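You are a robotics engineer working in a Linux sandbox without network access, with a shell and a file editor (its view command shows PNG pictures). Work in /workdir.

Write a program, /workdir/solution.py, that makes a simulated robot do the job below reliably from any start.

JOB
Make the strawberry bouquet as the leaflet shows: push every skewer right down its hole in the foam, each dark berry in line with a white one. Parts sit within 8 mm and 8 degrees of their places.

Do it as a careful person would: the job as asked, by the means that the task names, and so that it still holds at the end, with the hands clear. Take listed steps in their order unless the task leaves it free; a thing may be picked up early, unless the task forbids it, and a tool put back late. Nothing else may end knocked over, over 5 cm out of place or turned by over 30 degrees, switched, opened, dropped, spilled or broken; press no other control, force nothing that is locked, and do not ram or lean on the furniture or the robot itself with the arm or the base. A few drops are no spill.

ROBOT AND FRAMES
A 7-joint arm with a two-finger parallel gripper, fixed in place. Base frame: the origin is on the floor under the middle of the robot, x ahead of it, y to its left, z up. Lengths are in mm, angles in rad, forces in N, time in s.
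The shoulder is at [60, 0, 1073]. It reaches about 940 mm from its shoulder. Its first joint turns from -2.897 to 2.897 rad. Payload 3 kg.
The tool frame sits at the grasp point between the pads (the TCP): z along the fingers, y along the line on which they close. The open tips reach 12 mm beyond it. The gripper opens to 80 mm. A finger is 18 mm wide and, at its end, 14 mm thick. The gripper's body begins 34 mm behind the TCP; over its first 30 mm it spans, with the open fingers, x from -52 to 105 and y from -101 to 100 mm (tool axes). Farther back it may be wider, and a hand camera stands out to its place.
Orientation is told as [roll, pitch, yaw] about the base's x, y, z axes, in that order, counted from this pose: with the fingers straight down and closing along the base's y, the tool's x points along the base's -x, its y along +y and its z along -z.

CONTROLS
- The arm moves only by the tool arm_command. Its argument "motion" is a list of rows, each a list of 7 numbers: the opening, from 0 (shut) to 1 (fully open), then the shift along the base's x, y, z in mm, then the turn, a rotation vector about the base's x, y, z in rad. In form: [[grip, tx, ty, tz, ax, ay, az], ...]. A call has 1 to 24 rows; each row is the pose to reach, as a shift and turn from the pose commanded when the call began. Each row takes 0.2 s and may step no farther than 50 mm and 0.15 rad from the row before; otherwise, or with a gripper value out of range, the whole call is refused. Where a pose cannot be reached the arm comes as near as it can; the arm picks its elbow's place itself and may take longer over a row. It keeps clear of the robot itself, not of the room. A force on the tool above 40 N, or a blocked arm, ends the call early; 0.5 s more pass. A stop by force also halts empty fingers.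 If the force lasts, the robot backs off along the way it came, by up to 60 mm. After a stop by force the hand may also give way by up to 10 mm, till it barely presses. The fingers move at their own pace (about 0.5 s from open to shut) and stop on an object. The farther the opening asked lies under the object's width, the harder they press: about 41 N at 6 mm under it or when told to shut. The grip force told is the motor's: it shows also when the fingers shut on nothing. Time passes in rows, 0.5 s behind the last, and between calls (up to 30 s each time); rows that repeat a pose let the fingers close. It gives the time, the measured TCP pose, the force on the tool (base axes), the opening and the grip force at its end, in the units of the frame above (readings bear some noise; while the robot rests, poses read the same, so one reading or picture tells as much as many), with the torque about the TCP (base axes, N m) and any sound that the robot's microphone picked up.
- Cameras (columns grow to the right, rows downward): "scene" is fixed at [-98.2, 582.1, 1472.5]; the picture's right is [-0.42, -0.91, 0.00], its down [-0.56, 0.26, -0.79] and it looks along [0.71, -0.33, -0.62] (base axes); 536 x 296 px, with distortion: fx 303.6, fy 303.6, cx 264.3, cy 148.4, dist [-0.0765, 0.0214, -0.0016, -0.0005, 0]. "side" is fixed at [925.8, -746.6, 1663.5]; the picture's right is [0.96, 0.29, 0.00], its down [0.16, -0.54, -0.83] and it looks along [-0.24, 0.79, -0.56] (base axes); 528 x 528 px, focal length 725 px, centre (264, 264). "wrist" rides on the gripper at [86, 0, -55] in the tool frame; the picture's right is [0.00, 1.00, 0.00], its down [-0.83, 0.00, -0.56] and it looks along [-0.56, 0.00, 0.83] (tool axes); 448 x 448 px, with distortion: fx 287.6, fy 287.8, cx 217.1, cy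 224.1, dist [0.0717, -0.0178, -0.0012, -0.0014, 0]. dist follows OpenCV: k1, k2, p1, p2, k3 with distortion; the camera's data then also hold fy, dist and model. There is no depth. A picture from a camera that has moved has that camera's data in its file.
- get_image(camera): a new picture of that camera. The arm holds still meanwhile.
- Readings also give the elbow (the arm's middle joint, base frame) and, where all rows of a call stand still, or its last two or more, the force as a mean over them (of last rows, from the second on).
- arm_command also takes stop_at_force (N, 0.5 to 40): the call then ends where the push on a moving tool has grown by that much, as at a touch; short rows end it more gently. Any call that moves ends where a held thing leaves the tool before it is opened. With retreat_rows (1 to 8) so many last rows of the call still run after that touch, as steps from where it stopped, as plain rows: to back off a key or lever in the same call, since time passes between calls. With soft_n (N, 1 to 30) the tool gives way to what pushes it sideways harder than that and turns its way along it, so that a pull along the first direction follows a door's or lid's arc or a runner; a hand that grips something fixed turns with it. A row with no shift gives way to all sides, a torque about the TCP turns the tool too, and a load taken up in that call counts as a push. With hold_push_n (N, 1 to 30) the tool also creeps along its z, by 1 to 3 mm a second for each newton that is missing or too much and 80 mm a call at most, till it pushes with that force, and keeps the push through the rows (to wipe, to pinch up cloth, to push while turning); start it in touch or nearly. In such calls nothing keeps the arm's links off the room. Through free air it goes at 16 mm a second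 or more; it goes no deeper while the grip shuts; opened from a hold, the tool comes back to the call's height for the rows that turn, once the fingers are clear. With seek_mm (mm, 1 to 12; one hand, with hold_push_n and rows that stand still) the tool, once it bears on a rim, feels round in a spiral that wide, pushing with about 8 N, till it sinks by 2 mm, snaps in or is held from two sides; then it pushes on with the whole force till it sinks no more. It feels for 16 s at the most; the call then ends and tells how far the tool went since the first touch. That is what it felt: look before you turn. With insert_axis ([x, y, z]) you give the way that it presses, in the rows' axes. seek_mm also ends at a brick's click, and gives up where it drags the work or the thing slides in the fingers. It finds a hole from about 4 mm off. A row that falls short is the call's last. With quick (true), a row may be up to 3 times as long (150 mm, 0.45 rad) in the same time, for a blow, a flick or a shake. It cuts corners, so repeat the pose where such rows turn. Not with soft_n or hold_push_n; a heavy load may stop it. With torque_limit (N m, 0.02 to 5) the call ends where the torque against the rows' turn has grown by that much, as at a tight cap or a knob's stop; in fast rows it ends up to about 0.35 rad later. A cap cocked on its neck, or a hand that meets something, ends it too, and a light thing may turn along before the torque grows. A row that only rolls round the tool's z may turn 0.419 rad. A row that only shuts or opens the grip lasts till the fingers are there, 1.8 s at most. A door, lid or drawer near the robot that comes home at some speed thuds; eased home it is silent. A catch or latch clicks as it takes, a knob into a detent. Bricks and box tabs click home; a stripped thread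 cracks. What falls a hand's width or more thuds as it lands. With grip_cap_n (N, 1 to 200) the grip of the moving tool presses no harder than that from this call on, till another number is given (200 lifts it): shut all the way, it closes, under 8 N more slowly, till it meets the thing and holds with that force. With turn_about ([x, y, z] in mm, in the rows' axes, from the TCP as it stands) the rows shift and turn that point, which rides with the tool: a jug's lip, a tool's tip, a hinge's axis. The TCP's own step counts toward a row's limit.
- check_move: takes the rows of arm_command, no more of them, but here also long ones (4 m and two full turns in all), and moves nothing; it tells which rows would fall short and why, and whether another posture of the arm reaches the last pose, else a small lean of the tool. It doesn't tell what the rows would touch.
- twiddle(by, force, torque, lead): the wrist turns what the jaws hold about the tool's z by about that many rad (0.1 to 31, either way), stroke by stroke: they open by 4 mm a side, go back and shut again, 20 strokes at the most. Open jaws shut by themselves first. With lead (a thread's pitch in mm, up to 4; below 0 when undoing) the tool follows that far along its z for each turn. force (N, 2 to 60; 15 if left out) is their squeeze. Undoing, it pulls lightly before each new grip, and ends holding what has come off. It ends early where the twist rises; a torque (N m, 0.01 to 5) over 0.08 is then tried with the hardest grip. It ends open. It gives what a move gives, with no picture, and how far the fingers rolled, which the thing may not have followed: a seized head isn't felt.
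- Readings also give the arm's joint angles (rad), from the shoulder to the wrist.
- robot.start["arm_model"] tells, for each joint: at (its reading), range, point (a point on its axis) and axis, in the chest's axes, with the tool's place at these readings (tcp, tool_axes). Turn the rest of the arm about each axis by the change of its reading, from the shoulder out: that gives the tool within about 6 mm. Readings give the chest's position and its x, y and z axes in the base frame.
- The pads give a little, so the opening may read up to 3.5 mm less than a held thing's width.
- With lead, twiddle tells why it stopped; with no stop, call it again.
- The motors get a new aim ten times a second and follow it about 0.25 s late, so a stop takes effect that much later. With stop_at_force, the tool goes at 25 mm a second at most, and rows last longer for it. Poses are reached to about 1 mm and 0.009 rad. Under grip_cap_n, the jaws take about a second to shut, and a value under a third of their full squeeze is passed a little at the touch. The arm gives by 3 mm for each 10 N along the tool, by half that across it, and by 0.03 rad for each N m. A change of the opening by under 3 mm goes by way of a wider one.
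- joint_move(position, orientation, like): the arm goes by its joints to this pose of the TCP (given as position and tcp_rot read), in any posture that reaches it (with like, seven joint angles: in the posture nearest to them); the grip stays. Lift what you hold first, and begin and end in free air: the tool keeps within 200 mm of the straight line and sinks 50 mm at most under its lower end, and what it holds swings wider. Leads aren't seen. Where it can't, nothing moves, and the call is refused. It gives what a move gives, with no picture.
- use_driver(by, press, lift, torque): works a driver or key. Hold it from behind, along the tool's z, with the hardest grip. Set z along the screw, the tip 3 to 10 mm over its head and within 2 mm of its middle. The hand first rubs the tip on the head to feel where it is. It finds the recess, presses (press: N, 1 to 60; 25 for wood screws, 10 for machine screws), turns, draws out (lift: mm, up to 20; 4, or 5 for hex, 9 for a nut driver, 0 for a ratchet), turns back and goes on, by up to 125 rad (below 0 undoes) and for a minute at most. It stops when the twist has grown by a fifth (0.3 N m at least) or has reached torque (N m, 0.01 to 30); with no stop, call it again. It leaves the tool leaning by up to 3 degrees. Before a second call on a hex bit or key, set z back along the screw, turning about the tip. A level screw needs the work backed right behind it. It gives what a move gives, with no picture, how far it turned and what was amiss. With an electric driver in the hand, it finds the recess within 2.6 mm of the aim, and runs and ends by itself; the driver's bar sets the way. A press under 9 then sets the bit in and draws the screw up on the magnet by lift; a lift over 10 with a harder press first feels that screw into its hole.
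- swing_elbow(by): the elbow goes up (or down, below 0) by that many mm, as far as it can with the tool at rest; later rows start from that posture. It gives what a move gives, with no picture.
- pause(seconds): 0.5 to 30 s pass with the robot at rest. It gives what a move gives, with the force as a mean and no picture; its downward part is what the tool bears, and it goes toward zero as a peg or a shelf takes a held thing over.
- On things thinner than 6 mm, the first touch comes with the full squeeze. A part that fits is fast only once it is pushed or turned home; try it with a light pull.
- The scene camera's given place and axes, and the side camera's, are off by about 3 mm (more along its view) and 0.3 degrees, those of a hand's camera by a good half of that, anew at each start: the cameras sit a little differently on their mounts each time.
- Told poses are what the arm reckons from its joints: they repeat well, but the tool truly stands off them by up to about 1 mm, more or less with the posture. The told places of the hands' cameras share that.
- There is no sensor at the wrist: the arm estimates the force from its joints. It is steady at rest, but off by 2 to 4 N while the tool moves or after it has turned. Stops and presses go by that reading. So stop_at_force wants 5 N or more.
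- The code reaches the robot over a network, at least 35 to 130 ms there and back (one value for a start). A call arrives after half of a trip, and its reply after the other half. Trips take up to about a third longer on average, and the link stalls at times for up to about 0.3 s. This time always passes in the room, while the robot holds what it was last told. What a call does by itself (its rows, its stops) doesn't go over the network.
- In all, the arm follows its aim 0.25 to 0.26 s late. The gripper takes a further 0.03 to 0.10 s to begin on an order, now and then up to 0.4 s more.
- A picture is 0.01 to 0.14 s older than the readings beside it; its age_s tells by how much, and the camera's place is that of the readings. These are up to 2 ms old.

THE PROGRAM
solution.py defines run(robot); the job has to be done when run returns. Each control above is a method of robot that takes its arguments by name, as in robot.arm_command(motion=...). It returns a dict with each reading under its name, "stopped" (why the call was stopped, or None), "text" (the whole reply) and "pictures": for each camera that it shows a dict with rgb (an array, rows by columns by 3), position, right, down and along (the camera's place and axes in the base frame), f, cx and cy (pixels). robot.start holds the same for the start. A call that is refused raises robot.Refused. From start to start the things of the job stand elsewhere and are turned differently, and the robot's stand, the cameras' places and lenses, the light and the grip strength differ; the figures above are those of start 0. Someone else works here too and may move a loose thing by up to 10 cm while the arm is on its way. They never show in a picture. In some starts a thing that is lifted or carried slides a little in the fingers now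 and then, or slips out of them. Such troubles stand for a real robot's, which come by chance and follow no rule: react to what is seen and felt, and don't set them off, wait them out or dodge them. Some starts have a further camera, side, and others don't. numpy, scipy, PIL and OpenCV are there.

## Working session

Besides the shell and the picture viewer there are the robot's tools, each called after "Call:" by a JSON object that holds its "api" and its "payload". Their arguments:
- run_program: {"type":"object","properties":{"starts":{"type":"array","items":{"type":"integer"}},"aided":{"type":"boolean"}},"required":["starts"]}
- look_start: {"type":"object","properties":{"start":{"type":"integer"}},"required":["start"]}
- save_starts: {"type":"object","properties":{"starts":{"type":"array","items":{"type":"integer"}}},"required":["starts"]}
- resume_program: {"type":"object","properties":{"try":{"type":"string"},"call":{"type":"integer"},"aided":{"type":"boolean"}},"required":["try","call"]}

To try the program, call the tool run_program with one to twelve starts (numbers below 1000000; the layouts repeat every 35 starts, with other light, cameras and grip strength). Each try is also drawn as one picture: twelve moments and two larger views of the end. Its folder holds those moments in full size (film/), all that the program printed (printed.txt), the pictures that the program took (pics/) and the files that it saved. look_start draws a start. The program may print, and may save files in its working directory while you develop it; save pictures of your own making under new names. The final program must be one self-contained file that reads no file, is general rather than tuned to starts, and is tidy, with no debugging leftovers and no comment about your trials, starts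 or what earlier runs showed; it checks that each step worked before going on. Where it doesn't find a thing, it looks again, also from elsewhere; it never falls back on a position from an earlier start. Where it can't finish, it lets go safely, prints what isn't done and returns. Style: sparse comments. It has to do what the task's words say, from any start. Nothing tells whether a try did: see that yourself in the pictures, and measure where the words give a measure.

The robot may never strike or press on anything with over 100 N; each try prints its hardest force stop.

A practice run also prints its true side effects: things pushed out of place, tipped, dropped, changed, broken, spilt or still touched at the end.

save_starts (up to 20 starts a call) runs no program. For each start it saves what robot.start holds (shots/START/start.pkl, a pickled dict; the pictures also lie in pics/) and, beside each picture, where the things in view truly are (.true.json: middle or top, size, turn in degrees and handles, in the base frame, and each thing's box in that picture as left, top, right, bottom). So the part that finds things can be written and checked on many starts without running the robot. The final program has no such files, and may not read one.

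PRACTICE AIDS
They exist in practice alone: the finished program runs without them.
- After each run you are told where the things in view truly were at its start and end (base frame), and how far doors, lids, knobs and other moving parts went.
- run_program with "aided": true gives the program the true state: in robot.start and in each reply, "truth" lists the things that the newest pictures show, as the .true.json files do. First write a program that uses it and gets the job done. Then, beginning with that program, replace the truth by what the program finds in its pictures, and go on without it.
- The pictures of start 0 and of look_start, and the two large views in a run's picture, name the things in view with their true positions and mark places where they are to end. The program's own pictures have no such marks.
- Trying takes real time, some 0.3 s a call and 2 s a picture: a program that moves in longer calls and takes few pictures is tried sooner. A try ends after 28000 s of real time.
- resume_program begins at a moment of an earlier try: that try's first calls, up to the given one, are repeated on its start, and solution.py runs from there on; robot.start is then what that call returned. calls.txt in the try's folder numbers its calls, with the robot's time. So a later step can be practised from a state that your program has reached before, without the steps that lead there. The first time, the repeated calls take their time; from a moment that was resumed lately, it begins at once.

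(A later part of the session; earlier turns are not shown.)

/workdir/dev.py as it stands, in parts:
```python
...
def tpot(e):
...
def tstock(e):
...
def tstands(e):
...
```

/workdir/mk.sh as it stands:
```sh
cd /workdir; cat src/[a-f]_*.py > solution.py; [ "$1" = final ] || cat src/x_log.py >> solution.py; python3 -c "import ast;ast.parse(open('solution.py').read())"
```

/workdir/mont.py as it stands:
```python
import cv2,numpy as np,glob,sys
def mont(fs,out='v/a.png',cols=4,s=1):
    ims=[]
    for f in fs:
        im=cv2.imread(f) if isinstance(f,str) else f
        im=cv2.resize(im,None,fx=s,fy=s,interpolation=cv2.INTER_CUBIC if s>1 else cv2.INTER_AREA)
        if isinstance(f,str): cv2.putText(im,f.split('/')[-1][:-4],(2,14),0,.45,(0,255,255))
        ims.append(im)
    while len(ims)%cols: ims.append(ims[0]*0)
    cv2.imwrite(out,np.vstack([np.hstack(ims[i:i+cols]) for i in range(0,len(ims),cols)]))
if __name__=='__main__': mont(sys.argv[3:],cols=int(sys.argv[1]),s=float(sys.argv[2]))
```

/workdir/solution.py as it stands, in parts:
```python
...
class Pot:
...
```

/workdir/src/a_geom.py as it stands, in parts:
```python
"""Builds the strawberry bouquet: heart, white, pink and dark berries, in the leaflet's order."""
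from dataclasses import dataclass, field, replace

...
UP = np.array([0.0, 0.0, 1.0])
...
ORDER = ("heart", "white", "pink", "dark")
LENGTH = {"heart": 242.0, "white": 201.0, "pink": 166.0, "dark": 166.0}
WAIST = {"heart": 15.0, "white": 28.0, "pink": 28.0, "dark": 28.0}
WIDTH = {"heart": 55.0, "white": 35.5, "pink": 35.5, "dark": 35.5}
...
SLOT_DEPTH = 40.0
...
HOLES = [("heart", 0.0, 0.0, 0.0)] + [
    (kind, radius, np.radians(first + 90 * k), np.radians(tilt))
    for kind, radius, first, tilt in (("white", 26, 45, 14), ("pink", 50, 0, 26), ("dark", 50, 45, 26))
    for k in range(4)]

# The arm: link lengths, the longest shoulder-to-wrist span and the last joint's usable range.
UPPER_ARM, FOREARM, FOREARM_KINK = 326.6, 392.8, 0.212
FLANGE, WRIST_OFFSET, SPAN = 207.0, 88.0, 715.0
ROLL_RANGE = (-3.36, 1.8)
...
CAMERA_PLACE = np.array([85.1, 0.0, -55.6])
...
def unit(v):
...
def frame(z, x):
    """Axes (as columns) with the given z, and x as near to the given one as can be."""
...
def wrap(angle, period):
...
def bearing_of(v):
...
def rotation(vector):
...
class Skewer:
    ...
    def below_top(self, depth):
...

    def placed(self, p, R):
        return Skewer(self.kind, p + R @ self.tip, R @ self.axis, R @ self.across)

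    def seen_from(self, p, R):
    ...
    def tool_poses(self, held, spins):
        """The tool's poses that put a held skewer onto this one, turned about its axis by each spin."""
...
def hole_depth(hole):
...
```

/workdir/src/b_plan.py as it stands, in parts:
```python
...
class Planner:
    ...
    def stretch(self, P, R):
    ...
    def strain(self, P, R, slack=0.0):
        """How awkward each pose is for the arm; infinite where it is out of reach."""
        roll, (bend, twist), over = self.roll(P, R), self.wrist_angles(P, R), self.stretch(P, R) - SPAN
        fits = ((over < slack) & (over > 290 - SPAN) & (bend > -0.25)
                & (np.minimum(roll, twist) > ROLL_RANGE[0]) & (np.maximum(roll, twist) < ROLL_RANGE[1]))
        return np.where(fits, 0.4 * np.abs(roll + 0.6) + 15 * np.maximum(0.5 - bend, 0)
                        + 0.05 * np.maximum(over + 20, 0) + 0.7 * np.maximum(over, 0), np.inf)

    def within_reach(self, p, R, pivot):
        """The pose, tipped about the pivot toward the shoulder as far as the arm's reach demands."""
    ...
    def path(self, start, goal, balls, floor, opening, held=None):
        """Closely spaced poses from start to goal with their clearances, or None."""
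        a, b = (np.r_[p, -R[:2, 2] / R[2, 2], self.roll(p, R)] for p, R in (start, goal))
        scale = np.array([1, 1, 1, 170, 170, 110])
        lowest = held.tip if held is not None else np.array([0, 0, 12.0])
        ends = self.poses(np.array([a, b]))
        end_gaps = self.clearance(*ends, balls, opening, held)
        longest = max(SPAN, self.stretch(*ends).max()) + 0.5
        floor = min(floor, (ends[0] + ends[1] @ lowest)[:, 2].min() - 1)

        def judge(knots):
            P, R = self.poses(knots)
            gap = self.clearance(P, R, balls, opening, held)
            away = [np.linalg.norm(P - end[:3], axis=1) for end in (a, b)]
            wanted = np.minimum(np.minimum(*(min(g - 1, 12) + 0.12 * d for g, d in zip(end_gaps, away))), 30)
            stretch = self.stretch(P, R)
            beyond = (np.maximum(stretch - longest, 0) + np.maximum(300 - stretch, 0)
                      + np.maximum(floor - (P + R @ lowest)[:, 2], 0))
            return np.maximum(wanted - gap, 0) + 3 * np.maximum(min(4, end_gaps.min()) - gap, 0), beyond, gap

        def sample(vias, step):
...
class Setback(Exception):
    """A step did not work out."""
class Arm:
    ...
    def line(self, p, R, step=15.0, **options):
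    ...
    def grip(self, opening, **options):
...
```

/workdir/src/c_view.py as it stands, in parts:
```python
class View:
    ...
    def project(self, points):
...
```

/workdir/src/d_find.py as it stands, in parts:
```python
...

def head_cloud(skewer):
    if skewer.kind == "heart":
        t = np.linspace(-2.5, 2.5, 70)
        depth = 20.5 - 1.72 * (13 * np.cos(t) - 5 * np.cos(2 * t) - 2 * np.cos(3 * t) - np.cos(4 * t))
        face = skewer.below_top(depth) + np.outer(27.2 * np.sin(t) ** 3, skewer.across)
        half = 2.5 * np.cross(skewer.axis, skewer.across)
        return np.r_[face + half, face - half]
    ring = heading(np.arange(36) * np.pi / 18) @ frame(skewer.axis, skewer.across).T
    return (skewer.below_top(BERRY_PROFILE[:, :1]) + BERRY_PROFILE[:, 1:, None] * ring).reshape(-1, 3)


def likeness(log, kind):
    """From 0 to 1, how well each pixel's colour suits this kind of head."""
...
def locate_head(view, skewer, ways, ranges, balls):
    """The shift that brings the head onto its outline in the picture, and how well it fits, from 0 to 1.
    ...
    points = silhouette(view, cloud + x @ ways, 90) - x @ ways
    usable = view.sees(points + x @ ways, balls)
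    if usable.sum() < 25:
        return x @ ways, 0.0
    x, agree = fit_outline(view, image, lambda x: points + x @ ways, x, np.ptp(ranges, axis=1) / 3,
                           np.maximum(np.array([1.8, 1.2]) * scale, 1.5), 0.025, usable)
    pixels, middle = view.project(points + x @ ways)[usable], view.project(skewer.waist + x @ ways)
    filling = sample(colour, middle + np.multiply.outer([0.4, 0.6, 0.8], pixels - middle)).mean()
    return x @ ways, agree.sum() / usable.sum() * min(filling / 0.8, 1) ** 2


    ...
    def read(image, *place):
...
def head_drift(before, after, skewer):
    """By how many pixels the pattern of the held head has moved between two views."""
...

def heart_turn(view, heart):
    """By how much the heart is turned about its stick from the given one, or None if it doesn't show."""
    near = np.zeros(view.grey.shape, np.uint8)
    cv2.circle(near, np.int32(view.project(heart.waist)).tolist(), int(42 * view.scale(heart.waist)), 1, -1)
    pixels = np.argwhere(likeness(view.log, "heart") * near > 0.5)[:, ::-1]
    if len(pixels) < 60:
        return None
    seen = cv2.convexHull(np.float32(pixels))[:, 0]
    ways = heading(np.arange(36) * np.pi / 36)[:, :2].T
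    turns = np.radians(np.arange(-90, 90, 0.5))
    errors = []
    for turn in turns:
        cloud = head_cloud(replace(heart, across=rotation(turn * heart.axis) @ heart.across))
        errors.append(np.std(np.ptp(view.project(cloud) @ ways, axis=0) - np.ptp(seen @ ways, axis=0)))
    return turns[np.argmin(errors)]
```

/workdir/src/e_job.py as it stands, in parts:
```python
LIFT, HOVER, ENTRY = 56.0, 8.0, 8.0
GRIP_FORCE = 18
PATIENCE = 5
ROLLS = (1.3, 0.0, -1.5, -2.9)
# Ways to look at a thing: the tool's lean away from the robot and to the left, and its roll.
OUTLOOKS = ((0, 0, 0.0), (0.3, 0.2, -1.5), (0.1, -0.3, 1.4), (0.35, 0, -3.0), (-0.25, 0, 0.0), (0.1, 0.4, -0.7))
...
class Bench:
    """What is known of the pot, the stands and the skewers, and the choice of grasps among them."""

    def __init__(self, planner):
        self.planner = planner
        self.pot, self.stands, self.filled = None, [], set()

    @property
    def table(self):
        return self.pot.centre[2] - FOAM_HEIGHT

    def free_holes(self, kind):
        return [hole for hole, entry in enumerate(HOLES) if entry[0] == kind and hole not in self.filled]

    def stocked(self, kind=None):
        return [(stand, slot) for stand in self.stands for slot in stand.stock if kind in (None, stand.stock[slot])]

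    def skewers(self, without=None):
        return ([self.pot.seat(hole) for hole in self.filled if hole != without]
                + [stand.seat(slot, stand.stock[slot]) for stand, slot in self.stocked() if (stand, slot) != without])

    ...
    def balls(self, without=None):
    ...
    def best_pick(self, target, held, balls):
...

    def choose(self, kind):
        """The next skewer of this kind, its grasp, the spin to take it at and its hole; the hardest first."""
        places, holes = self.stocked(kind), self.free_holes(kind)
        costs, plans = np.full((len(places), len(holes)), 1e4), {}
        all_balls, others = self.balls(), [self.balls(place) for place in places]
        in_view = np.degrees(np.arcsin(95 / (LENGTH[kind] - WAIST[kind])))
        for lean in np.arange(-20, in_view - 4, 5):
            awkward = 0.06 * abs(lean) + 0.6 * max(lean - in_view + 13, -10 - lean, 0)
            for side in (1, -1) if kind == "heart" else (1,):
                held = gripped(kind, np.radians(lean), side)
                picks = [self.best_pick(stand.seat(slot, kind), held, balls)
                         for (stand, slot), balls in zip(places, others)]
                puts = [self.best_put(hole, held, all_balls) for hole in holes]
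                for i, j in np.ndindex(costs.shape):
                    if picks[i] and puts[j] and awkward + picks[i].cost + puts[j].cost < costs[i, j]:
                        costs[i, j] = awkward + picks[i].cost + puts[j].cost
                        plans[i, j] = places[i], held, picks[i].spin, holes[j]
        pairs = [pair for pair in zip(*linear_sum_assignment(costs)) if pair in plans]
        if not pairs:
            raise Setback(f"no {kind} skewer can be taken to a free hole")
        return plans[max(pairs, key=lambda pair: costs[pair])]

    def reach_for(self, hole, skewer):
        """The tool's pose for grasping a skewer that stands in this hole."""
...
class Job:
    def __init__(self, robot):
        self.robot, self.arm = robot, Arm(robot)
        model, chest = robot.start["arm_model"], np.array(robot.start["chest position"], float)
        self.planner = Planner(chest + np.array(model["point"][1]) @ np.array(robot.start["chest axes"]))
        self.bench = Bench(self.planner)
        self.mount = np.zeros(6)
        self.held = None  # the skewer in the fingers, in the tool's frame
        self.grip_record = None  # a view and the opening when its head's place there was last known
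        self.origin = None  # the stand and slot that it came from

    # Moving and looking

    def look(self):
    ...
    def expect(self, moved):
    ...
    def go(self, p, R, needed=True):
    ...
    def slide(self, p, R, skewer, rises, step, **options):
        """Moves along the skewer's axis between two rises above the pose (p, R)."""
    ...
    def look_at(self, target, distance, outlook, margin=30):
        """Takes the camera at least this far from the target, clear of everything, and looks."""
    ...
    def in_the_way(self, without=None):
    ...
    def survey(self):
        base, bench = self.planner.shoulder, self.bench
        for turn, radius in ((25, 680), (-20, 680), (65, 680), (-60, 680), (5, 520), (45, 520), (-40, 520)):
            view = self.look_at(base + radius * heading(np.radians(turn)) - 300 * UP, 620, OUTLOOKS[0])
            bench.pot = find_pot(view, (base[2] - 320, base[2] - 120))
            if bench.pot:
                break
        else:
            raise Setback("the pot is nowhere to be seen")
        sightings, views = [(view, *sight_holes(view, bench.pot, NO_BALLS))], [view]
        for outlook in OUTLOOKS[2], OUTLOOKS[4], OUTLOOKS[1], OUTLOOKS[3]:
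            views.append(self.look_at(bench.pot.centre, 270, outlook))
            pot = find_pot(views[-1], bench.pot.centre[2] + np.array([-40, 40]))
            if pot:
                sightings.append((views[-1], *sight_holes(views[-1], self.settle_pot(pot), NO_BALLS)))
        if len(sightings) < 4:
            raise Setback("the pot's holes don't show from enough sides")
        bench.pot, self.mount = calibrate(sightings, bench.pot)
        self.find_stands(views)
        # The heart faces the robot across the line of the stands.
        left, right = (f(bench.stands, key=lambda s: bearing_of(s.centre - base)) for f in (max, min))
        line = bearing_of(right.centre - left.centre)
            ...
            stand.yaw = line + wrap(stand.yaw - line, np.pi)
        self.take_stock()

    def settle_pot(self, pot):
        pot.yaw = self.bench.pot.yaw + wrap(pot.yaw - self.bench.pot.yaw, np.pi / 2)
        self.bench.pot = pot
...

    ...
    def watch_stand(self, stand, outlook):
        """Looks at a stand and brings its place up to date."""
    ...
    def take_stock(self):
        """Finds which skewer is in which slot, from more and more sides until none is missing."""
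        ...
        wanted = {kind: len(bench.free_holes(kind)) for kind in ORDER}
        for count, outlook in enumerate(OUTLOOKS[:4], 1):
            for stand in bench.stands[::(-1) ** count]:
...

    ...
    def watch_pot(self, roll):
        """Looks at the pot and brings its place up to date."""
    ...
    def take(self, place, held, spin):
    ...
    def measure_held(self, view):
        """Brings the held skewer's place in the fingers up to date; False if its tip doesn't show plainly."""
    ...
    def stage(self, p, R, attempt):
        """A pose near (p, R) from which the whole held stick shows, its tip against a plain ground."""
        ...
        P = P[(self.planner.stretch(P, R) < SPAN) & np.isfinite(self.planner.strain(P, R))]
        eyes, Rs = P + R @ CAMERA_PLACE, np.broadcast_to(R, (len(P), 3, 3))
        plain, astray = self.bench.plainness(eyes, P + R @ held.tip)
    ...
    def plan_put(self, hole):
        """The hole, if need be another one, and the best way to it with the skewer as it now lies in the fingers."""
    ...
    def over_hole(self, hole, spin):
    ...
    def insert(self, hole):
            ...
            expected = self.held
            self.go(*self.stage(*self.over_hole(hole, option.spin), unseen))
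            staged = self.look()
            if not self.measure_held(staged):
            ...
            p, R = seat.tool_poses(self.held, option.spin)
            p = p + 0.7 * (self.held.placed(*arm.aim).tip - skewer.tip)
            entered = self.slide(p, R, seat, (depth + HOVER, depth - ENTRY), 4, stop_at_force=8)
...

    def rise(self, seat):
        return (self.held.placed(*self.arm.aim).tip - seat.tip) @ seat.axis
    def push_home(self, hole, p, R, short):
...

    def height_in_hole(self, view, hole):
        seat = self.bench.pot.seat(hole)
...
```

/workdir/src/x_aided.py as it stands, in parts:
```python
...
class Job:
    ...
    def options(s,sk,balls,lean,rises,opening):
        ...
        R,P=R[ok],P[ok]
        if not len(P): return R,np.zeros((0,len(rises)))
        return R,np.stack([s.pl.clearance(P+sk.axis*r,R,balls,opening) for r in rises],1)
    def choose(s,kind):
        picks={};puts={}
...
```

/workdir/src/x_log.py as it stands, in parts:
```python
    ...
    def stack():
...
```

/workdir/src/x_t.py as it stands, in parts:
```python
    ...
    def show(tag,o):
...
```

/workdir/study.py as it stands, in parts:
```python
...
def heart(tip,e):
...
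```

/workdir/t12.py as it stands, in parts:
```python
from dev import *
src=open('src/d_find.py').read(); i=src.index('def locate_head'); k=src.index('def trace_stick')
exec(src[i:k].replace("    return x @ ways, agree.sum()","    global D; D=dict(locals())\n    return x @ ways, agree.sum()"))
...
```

View /workdir/v/a.png

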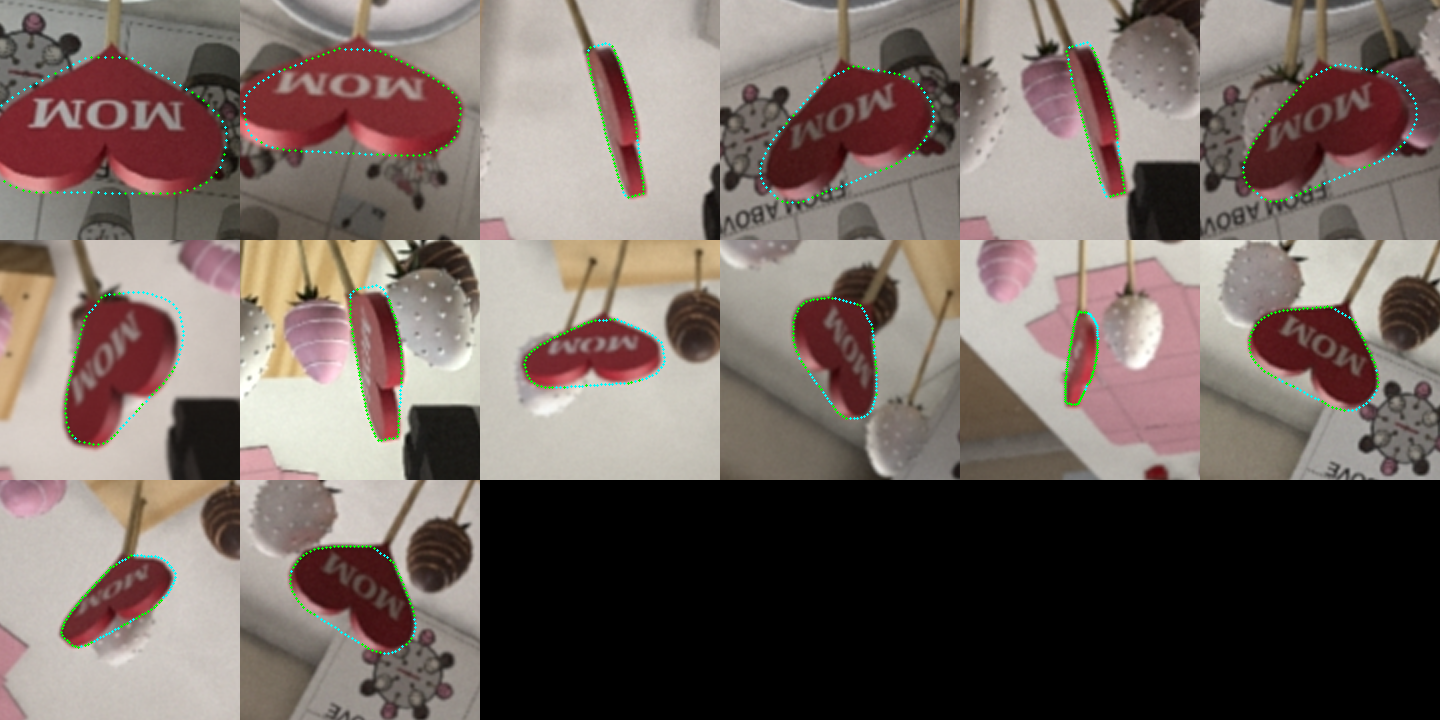

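```bash
cd /workdir && cat > ed.py <<'EOF'
class F:
    def __init__(s,n): s.n='/workdir/src/'+n; s.s=open(s.n).read()
    def __enter__(s): return s
    def __exit__(s,t,*a):
        if t is None: open(s.n,'w').write(s.s)
    def rep(s,a,b):
        assert s.s.count(a)==1,(s.s.count(a),a); s.s=s.s.replace(a,b)
    def span(s,a,b,new):
        i=s.s.index(a); k=s.s.index(b,i) if b else len(s.s); s.s=s.s[:i]+new+s.s[k:]
EOF
python3 - <<'EOF'
from ed import F
with F('a_geom.py') as f:
    f.rep('''# The arm: link lengths, the longest shoulder-to-wrist span and the last joint's usable range.''','''# The arm: link lengths, the shortest and longest shoulder-to-wrist span and the last joint's usable range.''')
    f.rep('''FLANGE, WRIST_OFFSET, SPAN = 207.0, 88.0, 715.0''','''FLANGE, WRIST_OFFSET = 207.0, 88.0
FOLDED, SPAN = 300.0, 715.0''')
    f.rep('''    def placed(self, p, R):''','''    @property
    def play(self):
        """How far its head can sway while it stands in a hole."""
        return 0.035 * (LENGTH[self.kind] - WAIST[self.kind])

    def placed(self, p, R):''')
with F('b_plan.py') as f:
    f.rep('(over > 290 - SPAN)','(over > FOLDED - SPAN)')
    f.rep('''        longest = max(SPAN, self.stretch(*ends).max()) + 0.5
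''','''        shortest, longest = min(FOLDED, *self.stretch(*ends)) - 10, max(SPAN, *self.stretch(*ends)) + 0.5
''')
    f.rep('np.maximum(300 - stretch, 0)','np.maximum(shortest - stretch, 0)')
with F('d_find.py') as f:
    f.rep('''    return x @ ways, agree.sum() / usable.sum() * min(filling / 0.8, 1) ** 2''','''    return x @ ways, agree.sum() / usable.sum() * min(filling / (0.55 if skewer.kind == "heart" else 0.8), 1) ** 2''')
    f.span('def heart_turn',None,'''def heart_turn(view, heart):
    """From a view from above, by how much the heart is turned from the given one; None if it doesn't show."""
    x, y = np.meshgrid(*[np.arange(-42, 42, 0.5)] * 2)
    plan = heart.waist + np.stack([x, y, 0 * x], -1) @ frame(UP, heart.across).T
    red = np.uint8(sample(likeness(view.log, "heart"), view.project(plan)) > 0.5)
    _, labels, stats, _ = cv2.connectedComponentsWithStats(cv2.morphologyEx(red, cv2.MORPH_CLOSE, np.ones((7, 7))))
    if len(stats) < 2:
        return None
    blob = labels == 1 + stats[1:, cv2.CC_STAT_AREA].argmax()
    spread, ways = np.linalg.eigh(np.cov(x[blob], y[blob], bias=True))
    return wrap(bearing_of(ways[:, 1]), np.pi) if spread[1] > 130 and spread[0] < 16 else None
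''')
    f.rep('''def head_cloud(skewer):''','''def slot_offset(view, mouth):
    """How far the dark mouth of an empty slot lies from where it is expected."""
    x, y = np.meshgrid(*[np.arange(-6, 6.1, 0.4)] * 2)
    offsets = np.stack([x, y, 0 * x], -1).reshape(-1, 3)
    grey = sample(view.grey, view.project(mouth + offsets))
    dark = np.clip(np.median(grey) - 0.35 - grey, 0, 0.2)
    return dark @ offsets / (dark.sum() + 0.5)


def head_cloud(skewer):''')
with F('e_job.py') as f:
    f.rep('''PATIENCE = 5
ROLLS = (1.3, 0.0, -1.5, -2.9)
''','''PATIENCE = 5  # setbacks in a row before giving up
''')
    f.rep('''    def choose(self, kind):
        """The next skewer of this kind, its grasp, the spin to take it at and its hole; the hardest first."""''','''    def choose(self, kind, variety):
        """The next skewer of this kind, its grasp, the spin to take it at and its hole; the hardest first."""''')
    f.rep('''-10 - lean, 0)
''','''-10 - lean, 0)
            awkward += variety * self.planner.random.random()
''')
    f.rep('''        places, holes = self.stocked(kind), self.free_holes(kind)
''','''        places, holes = self.stocked(kind), self.free_holes(kind)
        if not places:
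            raise Setback(f"no {kind} skewer is to be seen in the stands")
''')
    f.rep('''        self.origin = None  # the stand and slot that it came from
''','''        self.origin = None  # the stand and slot that it came from
        self.variety = 0  # grows with each skewer that is put back, so that the next grasp is another one
''')
    f.rep('''        self.take_stock()

    def settle_pot''','''
    def settle_pot''')
    f.rep('''enumerate(OUTLOOKS[:4], 1)''','''enumerate(OUTLOOKS, 1)''')
    f.rep('''            self.go(*self.stage(*self.over_hole(hole, option.spin), unseen))
''','''            self.go(*self.stage(*self.over_hole(hole, option.spin), unseen), needed=False)
''')
    f.rep('''        eyes, Rs = P + R @ CAMERA_PLACE''','''        if not len(P):
            return p, R
        eyes, Rs = P + R @ CAMERA_PLACE''')
    f.span('    def height_in_hole',None,'''    def is_home(self, view, hole):
        """Whether the skewer is right down in its hole; None if its head doesn't show."""
        seat = self.bench.pot.seat(hole)
        shift, fit = locate_head(view, seat, frame(seat.axis, view.eye - seat.tip).T,
                                 [(-2, 2), (-seat.play, seat.play), (-seat.play, 42)], self.in_the_way(hole))
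        return bool(shift @ seat.axis < seat.play + 1) if fit > 0.3 else None

    def press_down(self, hole, anyway):
        """Presses a skewer down with the shut fingertips for as long as it stands high; True once it is home."""
        arm, seat, back = self.arm, self.bench.pot.seat(hole), self.arm.aim
        p, R = seat.below_top(0) - 12 * back[1][:, 2], back[1]
        start = (back[0] - p) @ seat.axis
        home = not anyway and self.is_home(self.look(), hole)
        for force in (10, 14, 18):
            if home is not False:
                break
            arm.grip(0)
            self.slide(p, R, seat, (start, -2), 5, stop_at_force=force)
            self.expect(self.slide(p, R, seat, ((arm.aim[0] - p) @ seat.axis, start), 10))
            arm.opening = WIDTH[seat.kind] + 10
            self.expect(arm.line(*back))
            home = self.is_home(self.look(), hole)
        return home

    def put_back(self):
        """Lowers the held skewer into the slot that it came from."""
        arm, bench, (stand, slot) = self.arm, self.bench, self.origin
        if self.held.placed(arm.p, arm.R).tip[2] < stand.centre[2]:
            return
        self.variety += 4
        self.measure_held(self.watch_stand(stand, OUTLOOKS[0]))
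        for attempt in range(4):
            seat = stand.seat(slot, self.held.kind)
            if attempt:
                self.expect(arm.line(arm.aim[0] + (LIFT - self.rise(seat)) * UP, arm.aim[1], step=5))
            option = bench.best_pick(seat, self.held, bench.balls())
            if not option:
                raise Setback(f"the {seat.kind} skewer can't be brought back to its slot")
            p, R = seat.tool_poses(self.held, option.spin)
            self.go(*self.stage(p + 2 * LIFT * UP, R, attempt), needed=False)
            self.measure_held(self.look())
            p, R = seat.tool_poses(self.held, option.spin)
            self.go(*self.planner.within_reach(p + LIFT * UP, R, seat.tip + LIFT * UP))
            hovering = self.look()
            p = p + slot_offset(hovering, seat.tip + SLOT_DEPTH * UP)
            if self.enter(p, R, seat, (LIFT, SLOT_DEPTH - ENTRY), hovering):
                self.slide(p, R, seat, (SLOT_DEPTH - ENTRY, 0), 5, stop_at_force=10)
                return

    def let_go(self):
        """Puts back what is held, opens the fingers and draws the hand back along them."""
        try:
            if self.held:
                self.put_back()
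        except Setback as setback:
            print(f"Setback: {setback}.")
        self.held = None
        self.arm.grip(max(self.arm.width + 10, 46))
        p, R = self.arm.aim
        self.arm.line(*self.planner.within_reach(p - 30 * R[:, 2] + 20 * UP, R, p), step=10)

    # The whole bouquet

    def inspect(self, holes):
        """Looks from several sides whether these skewers are right down, and presses those in doubt."""
        bench, verdicts = self.bench, {hole: [] for hole in holes}
        for roll in (1.3, 0.0, -1.5, -2.9):
            view = self.watch_pot(roll)
            for hole in list(verdicts):
                verdicts[hole].append(self.is_home(view, hole))
                if verdicts[hole].count(True) == 2:
                    del verdicts[hole]
            if not verdicts:
                return
        for hole, seen in verdicts.items():
            seat = bench.pot.seat(hole)
            p, R = bench.reach_for(hole, seat)
            rise = (LIFT + 20) * seat.axis
            self.arm.opening = WIDTH[seat.kind] + 10
            self.go(*self.planner.within_reach(p + rise, R, seat.tip + rise))
            seen.append(self.press_down(hole, False in seen))
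            if set(seen) == {None}:
                bench.filled.remove(hole)
            if True not in seen:
                raise Setback(f"a {seat.kind} skewer is not down in its hole")

    def measure_heart(self):
        """The heart's turn from the front, as two views from above agree on it."""
        turns = []
        for distance, roll in ((210, -3.0), (260, -2.7), (180, -3.1), (310, -2.9)):
            seat = self.bench.pot.seat(0)
            outlook = (-0.4 * np.cos(roll), -0.4 * np.sin(roll), roll)
            turn = heart_turn(self.look_at(seat.waist, distance, outlook), seat)
            if turn is not None:
                if any(abs(turn - other) < np.radians(3) for other in turns):
                    return turn
                turns.append(turn)
        raise Setback("the heart doesn't show plainly")

    def straighten_heart(self):
        """Turns the heart in its hole if it doesn't face the front."""
        arm, bench = self.arm, self.bench
        for _ in range(3):
            turn, seat = self.measure_heart(), bench.pot.seat(0)
            if abs(turn) < np.radians(5):
                return
            turned = replace(seat, across=rotation(turn * UP) @ seat.across)
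            p, R = bench.reach_for(0, turned)
            arm.opening = WIDTH["heart"] + 18
            self.go(*self.planner.within_reach(p + LIFT * UP, R, seat.tip))
            self.expect(self.slide(p, R, seat, (LIFT, 0), 10))
            arm.grip(0, grip_cap_n=GRIP_FORCE)
            p, R = seat.tool_poses(turned.seen_from(p, R), 0.0)
            arm.line(p, R, step=4)
            arm.grip(WIDTH["heart"] + 18)
            self.expect(self.slide(p, R, seat, (0, LIFT), 10))
        raise Setback("the heart doesn't face the front")

    def build(self):
        """Takes the bouquet from whatever state it is in to its end."""
        bench = self.bench
        if len(bench.stands) < 2:
            self.survey()
        if len(bench.filled) < len(HOLES):
            self.take_stock()
        for kind in ORDER:
            while bench.free_holes(kind):
                place, held, spin, hole = bench.choose(kind, self.variety)
                self.take(place, held, spin)
                self.insert(hole)
                self.variety = 0
        self.inspect(bench.filled)
        self.straighten_heart()

    def stand_clear(self):
        if self.bench.pot:
            self.arm.opening = 80
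            with suppress(Setback):
                self.look_at(self.bench.pot.centre, 450, OUTLOOKS[3], 120)


def run(robot):
    job, most, setbacks = Job(robot), 0, 0
    while setbacks < PATIENCE:
        try:
            job.build()
            print("The bouquet is finished.")
            break
        except (Setback, robot.Refused) as setback:
            print(f"Setback: {setback}.")
            job.let_go()
            setbacks = 1 if len(job.bench.filled) > most else setbacks + 1
            most = max(most, len(job.bench.filled))
    else:
        missing = [f"{len(holes)} {kind}" for kind in ORDER if (holes := job.bench.free_holes(kind))]
        print(f"Not done: {', '.join(missing)} not in the foam." if missing else "Not done: the last check fails.")
    job.stand_clear()
''')
    f.span('''            p = p + 0.7 * (self.held.placed(*arm.aim)''','''    def rise(self''','''            if self.enter(p, R, seat, (depth + HOVER, depth - ENTRY), hovering):
                return self.push_home(hole, p, R, option.short)
            self.expect(self.slide(p, R, seat, (self.rise(seat), depth + HOVER), 5))
        raise Setback(f"the {self.held.kind} skewer doesn't find its hole")

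    def enter(self, p, R, seat, rises, hovering):
        """Leads the tip into a hole; False if it meets something, which stops the hand or shifts the head."""
        arm = self.arm
        lag = self.held.placed(*arm.aim).tip - self.held.placed(arm.p, arm.R).tip
        free = self.slide(p + 0.7 * lag, R, seat, rises, 4, stop_at_force=8)
        self.expect(True)
        return free and head_drift(hovering, self.look(), self.held.placed(arm.p, arm.R)) < 3.5

''')
with F('a_geom.py') as f:
    f.rep('from dataclasses','from contextlib import suppress\nfrom dataclasses')
EOF
sh mk.sh; cat t7.py | head -40
```

```text
from dev import *
import json
from multiprocessing import Pool
def one(s):
    T=json.load(open(f'shots/{s}/pics/000_scene.true.json'))['things']; e=dict(truth=T)
    pl=Planner(np.array([60,0,1073.])); b=Bench(pl); b.pot=tpot(e); b.stands=tstands(e)
    for k in tstock(e):
        st,sl=min(((st,sl) for st in b.stands for sl in range(8)),key=lambda a:np.linalg.norm(a[0].seat(a[1],k.kind).tip-k.tip)); st.stock[sl]=k.kind
    out=[]; t=time.process_time()
    for kind in ORDER:
        while b.free_holes(kind):
            try: (st,sl),held,spin,hole=b.choose(kind)
            except Setback: out.append('FAIL'); break
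            o=b.best_put(hole,held,b.balls()); seat=b.pot.seat(hole); p,R=seat.tool_poses(held,o.spin)
            g=min(pl.clearance((p+r*seat.axis)[None],R[None],b.balls(),WIDTH[kind]+10)[0] for r in np.arange(o.short,60,4))
            ov=pl.stretch(p+seat.axis*(hole_depth(hole)+8),R)-SPAN
            p,R=st.seat(sl,kind).tool_poses(held,spin); g2=pl.clearance(p[None],R[None],b.balls((st,sl)),WIDTH[kind]+18)[0]
            if o.cost>10 or g2<7: out.append('%s l%.0f s%.0f g%.0f/%.0f o%.0f'%(kind[0],np.degrees(np.arcsin(-held.axis[0])),o.short,g,min(g2,30),max(ov,0)))
            del st.stock[sl]; b.filled.add(hole)
    return s,round(np.linalg.norm((b.pot.centre-pl.shoulder)[:2])),round(time.process_time()-t),' | '.join(out)
if __name__=='__main__':
    for r in Pool(2).map(one,range(35)): print(*r)
```

```bash
cd /workdir && sed -i 's/outlook = (-0.4 \* np.cos(roll), -0.4 \* np.sin(roll), roll)/outlook = (-0.4 * np.cos(roll), 0.4 * np.sin(roll), roll)/' src/e_job.py && cat > t13.py <<'EOF'
import os; os.environ['OMP_NUM_THREADS']='1'; os.environ['OPENBLAS_NUM_THREADS']='1'
from dev import *
import json
from multiprocessing import Pool
def one(s):
    rng=np.random.default_rng(s); s0=s; s%=35
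    T=json.load(open(f'shots/{s}/pics/000_scene.true.json'))['things']; e=dict(truth=T)
    class Rb: start=pickle.load(open(f'shots/{s}/start.pkl','rb'))
    j=Job(Rb()); b=j.bench; pl=j.planner; arm=j.arm; b.pot=tpot(e); b.stands=tstands(e)
    for k in tstock(e):
        st,sl=min(((st,sl) for st in b.stands for sl in range(8)),key=lambda a:np.linalg.norm(a[0].seat(a[1],k.kind).tip-k.tip)); st.stock[sl]=k.kind
    out=[]; t=time.process_time(); tag=['']; N=[0]
    def go(p,R,needed=True):
        t0=time.process_time(); path=pl.path(arm.aim,(p,R),b.balls(),866,max(arm.opening,arm.width),j.held); t0=time.process_time()-t0; N[0]+=1
        if not path:
            out.append('NOPATH '+tag[0]); pickle.dump((arm.aim,(p,R),b.balls(),866,max(arm.opening,arm.width),j.held and vars(j.held),pl.shoulder),open(f'/tmp/np_{s0}_{N[0]}.pkl','wb'))
        elif t0>3 or path[2].min()<3: out.append('%s t%.0f g%.1f'%(tag[0],t0,path[2].min()))
        arm.aim=(p,R); arm.p,arm.R=p,R
    j.go=go; j.look=lambda:None; arm.raise_elbow=lambda *_:None
    def at(p,R): arm.aim=(p,R); arm.p,arm.R=p,R
    def stock():
        tag[0]='stock'
        for o in OUTLOOKS[:2]:
            for st in b.stands: j.look_at(st.centre+60*UP,340,o,60)
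    stock()
    for kind in ORDER:
        while b.free_holes(kind):
            (st,sl),held,spin,hole=b.choose(kind,0); arm.opening=arm.width=WIDTH[kind]+18
            tg=st.seat(sl,kind); p,R=tg.tool_poses(held,spin); roll=pl.roll(p,R)
            tag[0]=kind+'-ws'; j.look_at(st.centre+60*UP,340,(0.2-0.2*np.cos(roll),0,roll),60)
            tag[0]=kind+'-pick'; go(*pl.within_reach(p+LIFT*UP,R,tg.tip+LIFT*UP)); del st.stock[sl]
            if rng.random()<.4:
                Q=rotation(unit(rng.normal(size=3))*np.radians(rng.uniform(2,8))); w=held.waist
                held=held.placed(w-Q@w-held.axis*rng.uniform(0,10),Q)
            j.held=held; arm.opening=0; arm.width=WIDTH[kind]
            try: hole,o=j.plan_put(hole)
            except Setback: out.append('NOPUT '+kind); b.filled.add(hole); j.held=None; continue
            roll=pl.roll(*j.over_hole(hole,o.spin))
            tag[0]=kind+'-wp'; j.look_at(b.pot.centre,330,(0.2-0.2*np.cos(roll),0,roll))
            for a in range(rng.choice([1,1,2,3])):
                tag[0]=kind+'-stage%d'%a; go(*j.stage(*j.over_hole(hole,o.spin),a))
            tag[0]=kind+'-hover'; go(*j.over_hole(hole,o.spin))
            seat=b.pot.seat(hole); p,R=seat.tool_poses(held,o.spin); r=max(hole_depth(hole)+8,o.short+44)*seat.axis
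            at(*pl.within_reach(p+r,R,seat.tip+r)); j.held=None; b.filled.add(hole)
    for hole in range(13):
        seat=b.pot.seat(hole); arm.opening=arm.width=WIDTH[seat.kind]+10
        try: p,R=b.reach_for(hole,seat)
        except Setback: out.append('NOREACH%d'%hole); continue
        tag[0]='press%d'%hole; r=76*seat.axis; go(*pl.within_reach(p+r,R,seat.tip+r))
    return s0,N[0],round(time.process_time()-t),' | '.join(out)
if __name__=='__main__':
    for r in Pool(2).imap(one,range(int(sys.argv[1]),int(sys.argv[2]))):
        if r[3]: print(*r,flush=True)
EOF
rm -f /tmp/np_*; time python3 t13.py 0 35
```

```text
real	2m42.554s
user	5m12.374s
sys	0m1.706s
```

```bash
cd /workdir && cat > src/x_fault.py <<'EOF'


_insert=Job.insert; _take=Job.take; C=dict(i=0,t=0)
def ins(j,hole):
    C['i']+=1
    if C['i'] in (1,4,9): 
        j.watch_pot(0); raise Setback('test put back')
    if C['i']==2: j.held.across=rotation(0.3*j.held.axis)@j.held.across
    if C['i'] in (3,7,13): j.bench.pot=Pot(j.bench.pot.centre+[-45,60,0],j.bench.pot.yaw+0.25)
    return _insert(j,hole)
def tk(j,place,held,spin):
    C['t']+=1
    if C['t'] in (3,8): place[0].centre=place[0].centre+[-60,-50,0]; place[0].yaw+=0.3
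    return _take(j,place,held,spin)
Job.insert=ins; Job.take=tk
EOF
sh mk.sh; cat src/x_fault.py >> solution.py; (nohup python3 t13.py 35 140 > /tmp/t13.out 2>&1 &)
```

```text
(no output)
```

Call:
{"api": "run_program", "payload": {"starts": [3,10], "aided": true}}

```text
start 3: the program ran to its end; ended at 733 s after 470 calls; force stops 0; side effects: none; picture: runs/012_start3/film.png
truly, at the start (base frame, mm): weighted tin planter pot middle [611.0, 333.0, 799.0], turned -35.0 degrees; heart pick middle [810.0, 140.0, 857.0], turned -19.0 degrees; pearl berry pop middle [393.0, 554.0, 837.0], turned -48.0 degrees; pearl berry pop middle [494.0, 443.0, 837.0], turned -48.0 degrees; pearl berry pop middle [716.0, 214.0, 837.0], turned -19.0 degrees; pearl berry pop middle [858.0, 167.0, 837.0], turned -19.0 degrees; pink berry pop middle [334.0, 501.0, 819.0], turned -48.0 degrees; dark berry pop middle [762.0, 115.0, 819.0], turned -19.0 degrees; pink berry pop middle [384.0, 445.0, 819.0], turned -48.0 degrees; dark berry pop middle [691.0, 139.0, 819.0], turned -19.0 degrees; pink berry pop middle [434.0, 389.0, 819.0], turned -48.0 degrees; dark berry pop middle [444.0, 499.0, 819.0], turned -48.0 degrees; pink berry pop middle [833.0, 91.0, 819.0], turned -19.0 degrees; dark berry pop middle [787.0, 191.0, 819.0], turned -19.0 degrees
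truly, at the end (base frame, mm): weighted tin planter pot middle [611.0, 333.0, 799.0], turned -35.0 degrees; heart pick middle [612.0, 335.0, 933.0], turned -35.0 degrees; pearl berry pop middle [605.0, 374.0, 909.0], turned -60.0 degrees; pearl berry pop middle [652.0, 340.0, 909.0], turned -68.0 degrees; pearl berry pop middle [571.0, 326.0, 909.0], turned -135.0 degrees; pearl berry pop middle [618.0, 293.0, 909.0], turned 6.0 degrees; pink berry pop middle [558.0, 372.0, 886.0], turned -38.0 degrees; dark berry pop middle [622.0, 269.0, 886.0], turned 51.0 degrees; pink berry pop middle [665.0, 295.0, 886.0], turned -13.0 degrees; dark berry pop middle [600.0, 398.0, 886.0], turned 11.0 degrees; pink berry pop middle [649.0, 387.0, 886.0], turned 173.0 degrees; dark berry pop middle [676.0, 344.0, 886.0], turned -115.0 degrees; pink berry pop middle [573.0, 280.0, 886.0], turned 107.0 degrees; dark berry pop middle [546.0, 323.0, 886.0], turned 85.0 degrees
truly, parts that move: pink treat box lid flap turns from 90 (shut) to 0 (open) degrees: 0 at the start, 0 to 0 on the way, 0 at the end
Setback: test put back.
Setback: the stand has moved.
Setback: test put back.
Setback: the stand has moved.
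Setback: test put back.
The bouquet is finished.

start 10: the program ran to its end; ended at 708 s after 460 calls; force stops 0; side effects: none; picture: runs/012_start10/film.png
truly, at the start (base frame, mm): weighted tin planter pot middle [648.0, 273.0, 799.0], turned -24.0 degrees; heart pick middle [847.0, 68.0, 857.0], turned -23.0 degrees; pearl berry pop middle [426.0, 538.0, 837.0], turned -42.0 degrees; pearl berry pop middle [537.0, 437.0, 837.0], turned -42.0 degrees; pearl berry pop middle [758.0, 148.0, 837.0], turned -23.0 degrees; pearl berry pop middle [896.0, 90.0, 837.0], turned -23.0 degrees; pink berry pop middle [372.0, 479.0, 819.0], turned -42.0 degrees; dark berry pop middle [796.0, 45.0, 819.0], turned -23.0 degrees; pink berry pop middle [428.0, 428.0, 819.0], turned -42.0 degrees; dark berry pop middle [727.0, 74.0, 819.0], turned -23.0 degrees; pink berry pop middle [483.0, 378.0, 819.0], turned -42.0 degrees; dark berry pop middle [481.0, 487.0, 819.0], turned -42.0 degrees; pink berry pop middle [865.0, 16.0, 819.0], turned -23.0 degrees; dark berry pop middle [827.0, 119.0, 819.0], turned -23.0 degrees; drying stand middle [455.0, 458.0, 753.0], turned -42.0 degrees
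truly, at the end (base frame, mm): weighted tin planter pot middle [648.0, 274.0, 799.0], turned -24.0 degrees; heart pick middle [647.0, 272.0, 933.0], turned -24.0 degrees; pearl berry pop middle [686.0, 288.0, 909.0], turned -76.0 degrees; pearl berry pop middle [609.0, 260.0, 909.0], turned -122.0 degrees; pearl berry pop middle [634.0, 312.0, 909.0], turned 23.0 degrees; pearl berry pop middle [663.0, 236.0, 909.0], turned -4.0 degrees; pink berry pop middle [708.0, 247.0, 886.0], turned -3.0 degrees; dark berry pop middle [624.0, 335.0, 886.0], turned 46.0 degrees; pink berry pop middle [588.0, 300.0, 886.0], turned -133.0 degrees; dark berry pop middle [671.0, 212.0, 886.0], turned -115.0 degrees; pink berry pop middle [621.0, 214.0, 886.0], turned -82.0 degrees; dark berry pop middle [709.0, 297.0, 886.0], turned -137.0 degrees; pink berry pop middle [675.0, 333.0, 886.0], turned 56.0 degrees; dark berry pop middle [587.0, 250.0, 886.0], turned 111.0 degrees
truly, parts that move: pink treat box lid flap turns from 90 (shut) to 0 (open) degrees: 0 at the start, 0 to 0 on the way, 0 at the end
Setback: test put back.
Setback: the stand has moved.
Setback: test put back.
Setback: the stand has moved.
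Setback: test put back.
The bouquet is finished.
```

```bash
cd /workdir && python3 rep.py 12 | grep -v "slide<press_down" | cut -c1-200; python3 seq.py 12 | cut -c1-400; for s in 3 10; do grep heart_turn runs/012_start$s/log.txt | awk '{printf "%s ", $3}'; echo " start $s" $(grep -c "PIC.*inspect" runs/012_start$s/log.txt); grep -E "find_pot|track_stand None|track_pot None" runs/012_start$s/log.txt | awk '$1>60 {print $1,$2,$3,$4}' | tr '\n' ';'; echo; done; cat /tmp/t13.out
```

```text
== runs/012_start10 707.5 OK worst 2.2 heart 0.0 [] | stages 17 unseen 8 jm 4 press 3
   60.0 !! SETBACK test put back  []
   134.4 !! SETBACK the stand has moved take []
   195.5 !! SETBACK test put back  []
   281.4 !! SETBACK the stand has moved take []
   383.7 !! SETBACK test put back  []
   517.7       path 3.903411865234375  
== runs/012_start3 733.2 OK worst 2.2 heart 0.0 [] | stages 17 unseen 12 jm 9 press 2
   76.1 !! SETBACK test put back  []
   147.1 !! SETBACK the stand has moved take []
   207.6 !! SETBACK test put back  []
   299.1 !! SETBACK the stand has moved take []
   337.3       path 0.25562095642089844  
   405.0 !! SETBACK test put back  []
   546.3       path 2.5668792724609375  
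start10 W nopot unseen | S #212[-2.8 0.3 1.8] d3.54 ok | S #214[0.1 0.1 1.2] d3.54 ok #216[1.2 0.4 1.3] d0.00 #218[0.3 0.2 1.2] d0.25
start3 W unseen | S #435[-1.1 0.4 -0.3] d0.56 ok #437[ 1.2 -0.8 -0. ] d3.16 | S #439[ 1.7 -0.5 -0.8] d3.54 ok #441[-0.8 -0.1 -0.3] d0.00 #443[-0.1 0.3 -0.5] d0.00
-0.29 -0.29 0.00 0.01  start 3 3
147.1 track_stand None ;178.3 track_pot None ([611.0,;178.3 find_pot [612.5 334.7;299.1 track_stand None ;337.3 track_pot None ([611.0,;337.3 find_pot [611.3 334.6;553.6 track_pot None ([611.0,;553.6 find_pot [611.2 333.8;
-0.30 -0.30 0.01 0.01  start 10 3
134.4 track_stand None ;166.9 track_pot None ([648.0,;166.9 find_pot [651.2 274.;281.4 track_stand None ;313.6 track_pot None ([648.0,;313.6 find_pot [649.6 274.8;522.0 track_pot None ([648.0,;522.0 find_pot [649.8 271.7;
44 92 8 pink-wp t0 g2.9
```

```bash
cd /workdir && sh mk.sh && rm -rf src_bak2 && cp -r src src_bak2
```

```text
(no output)
```

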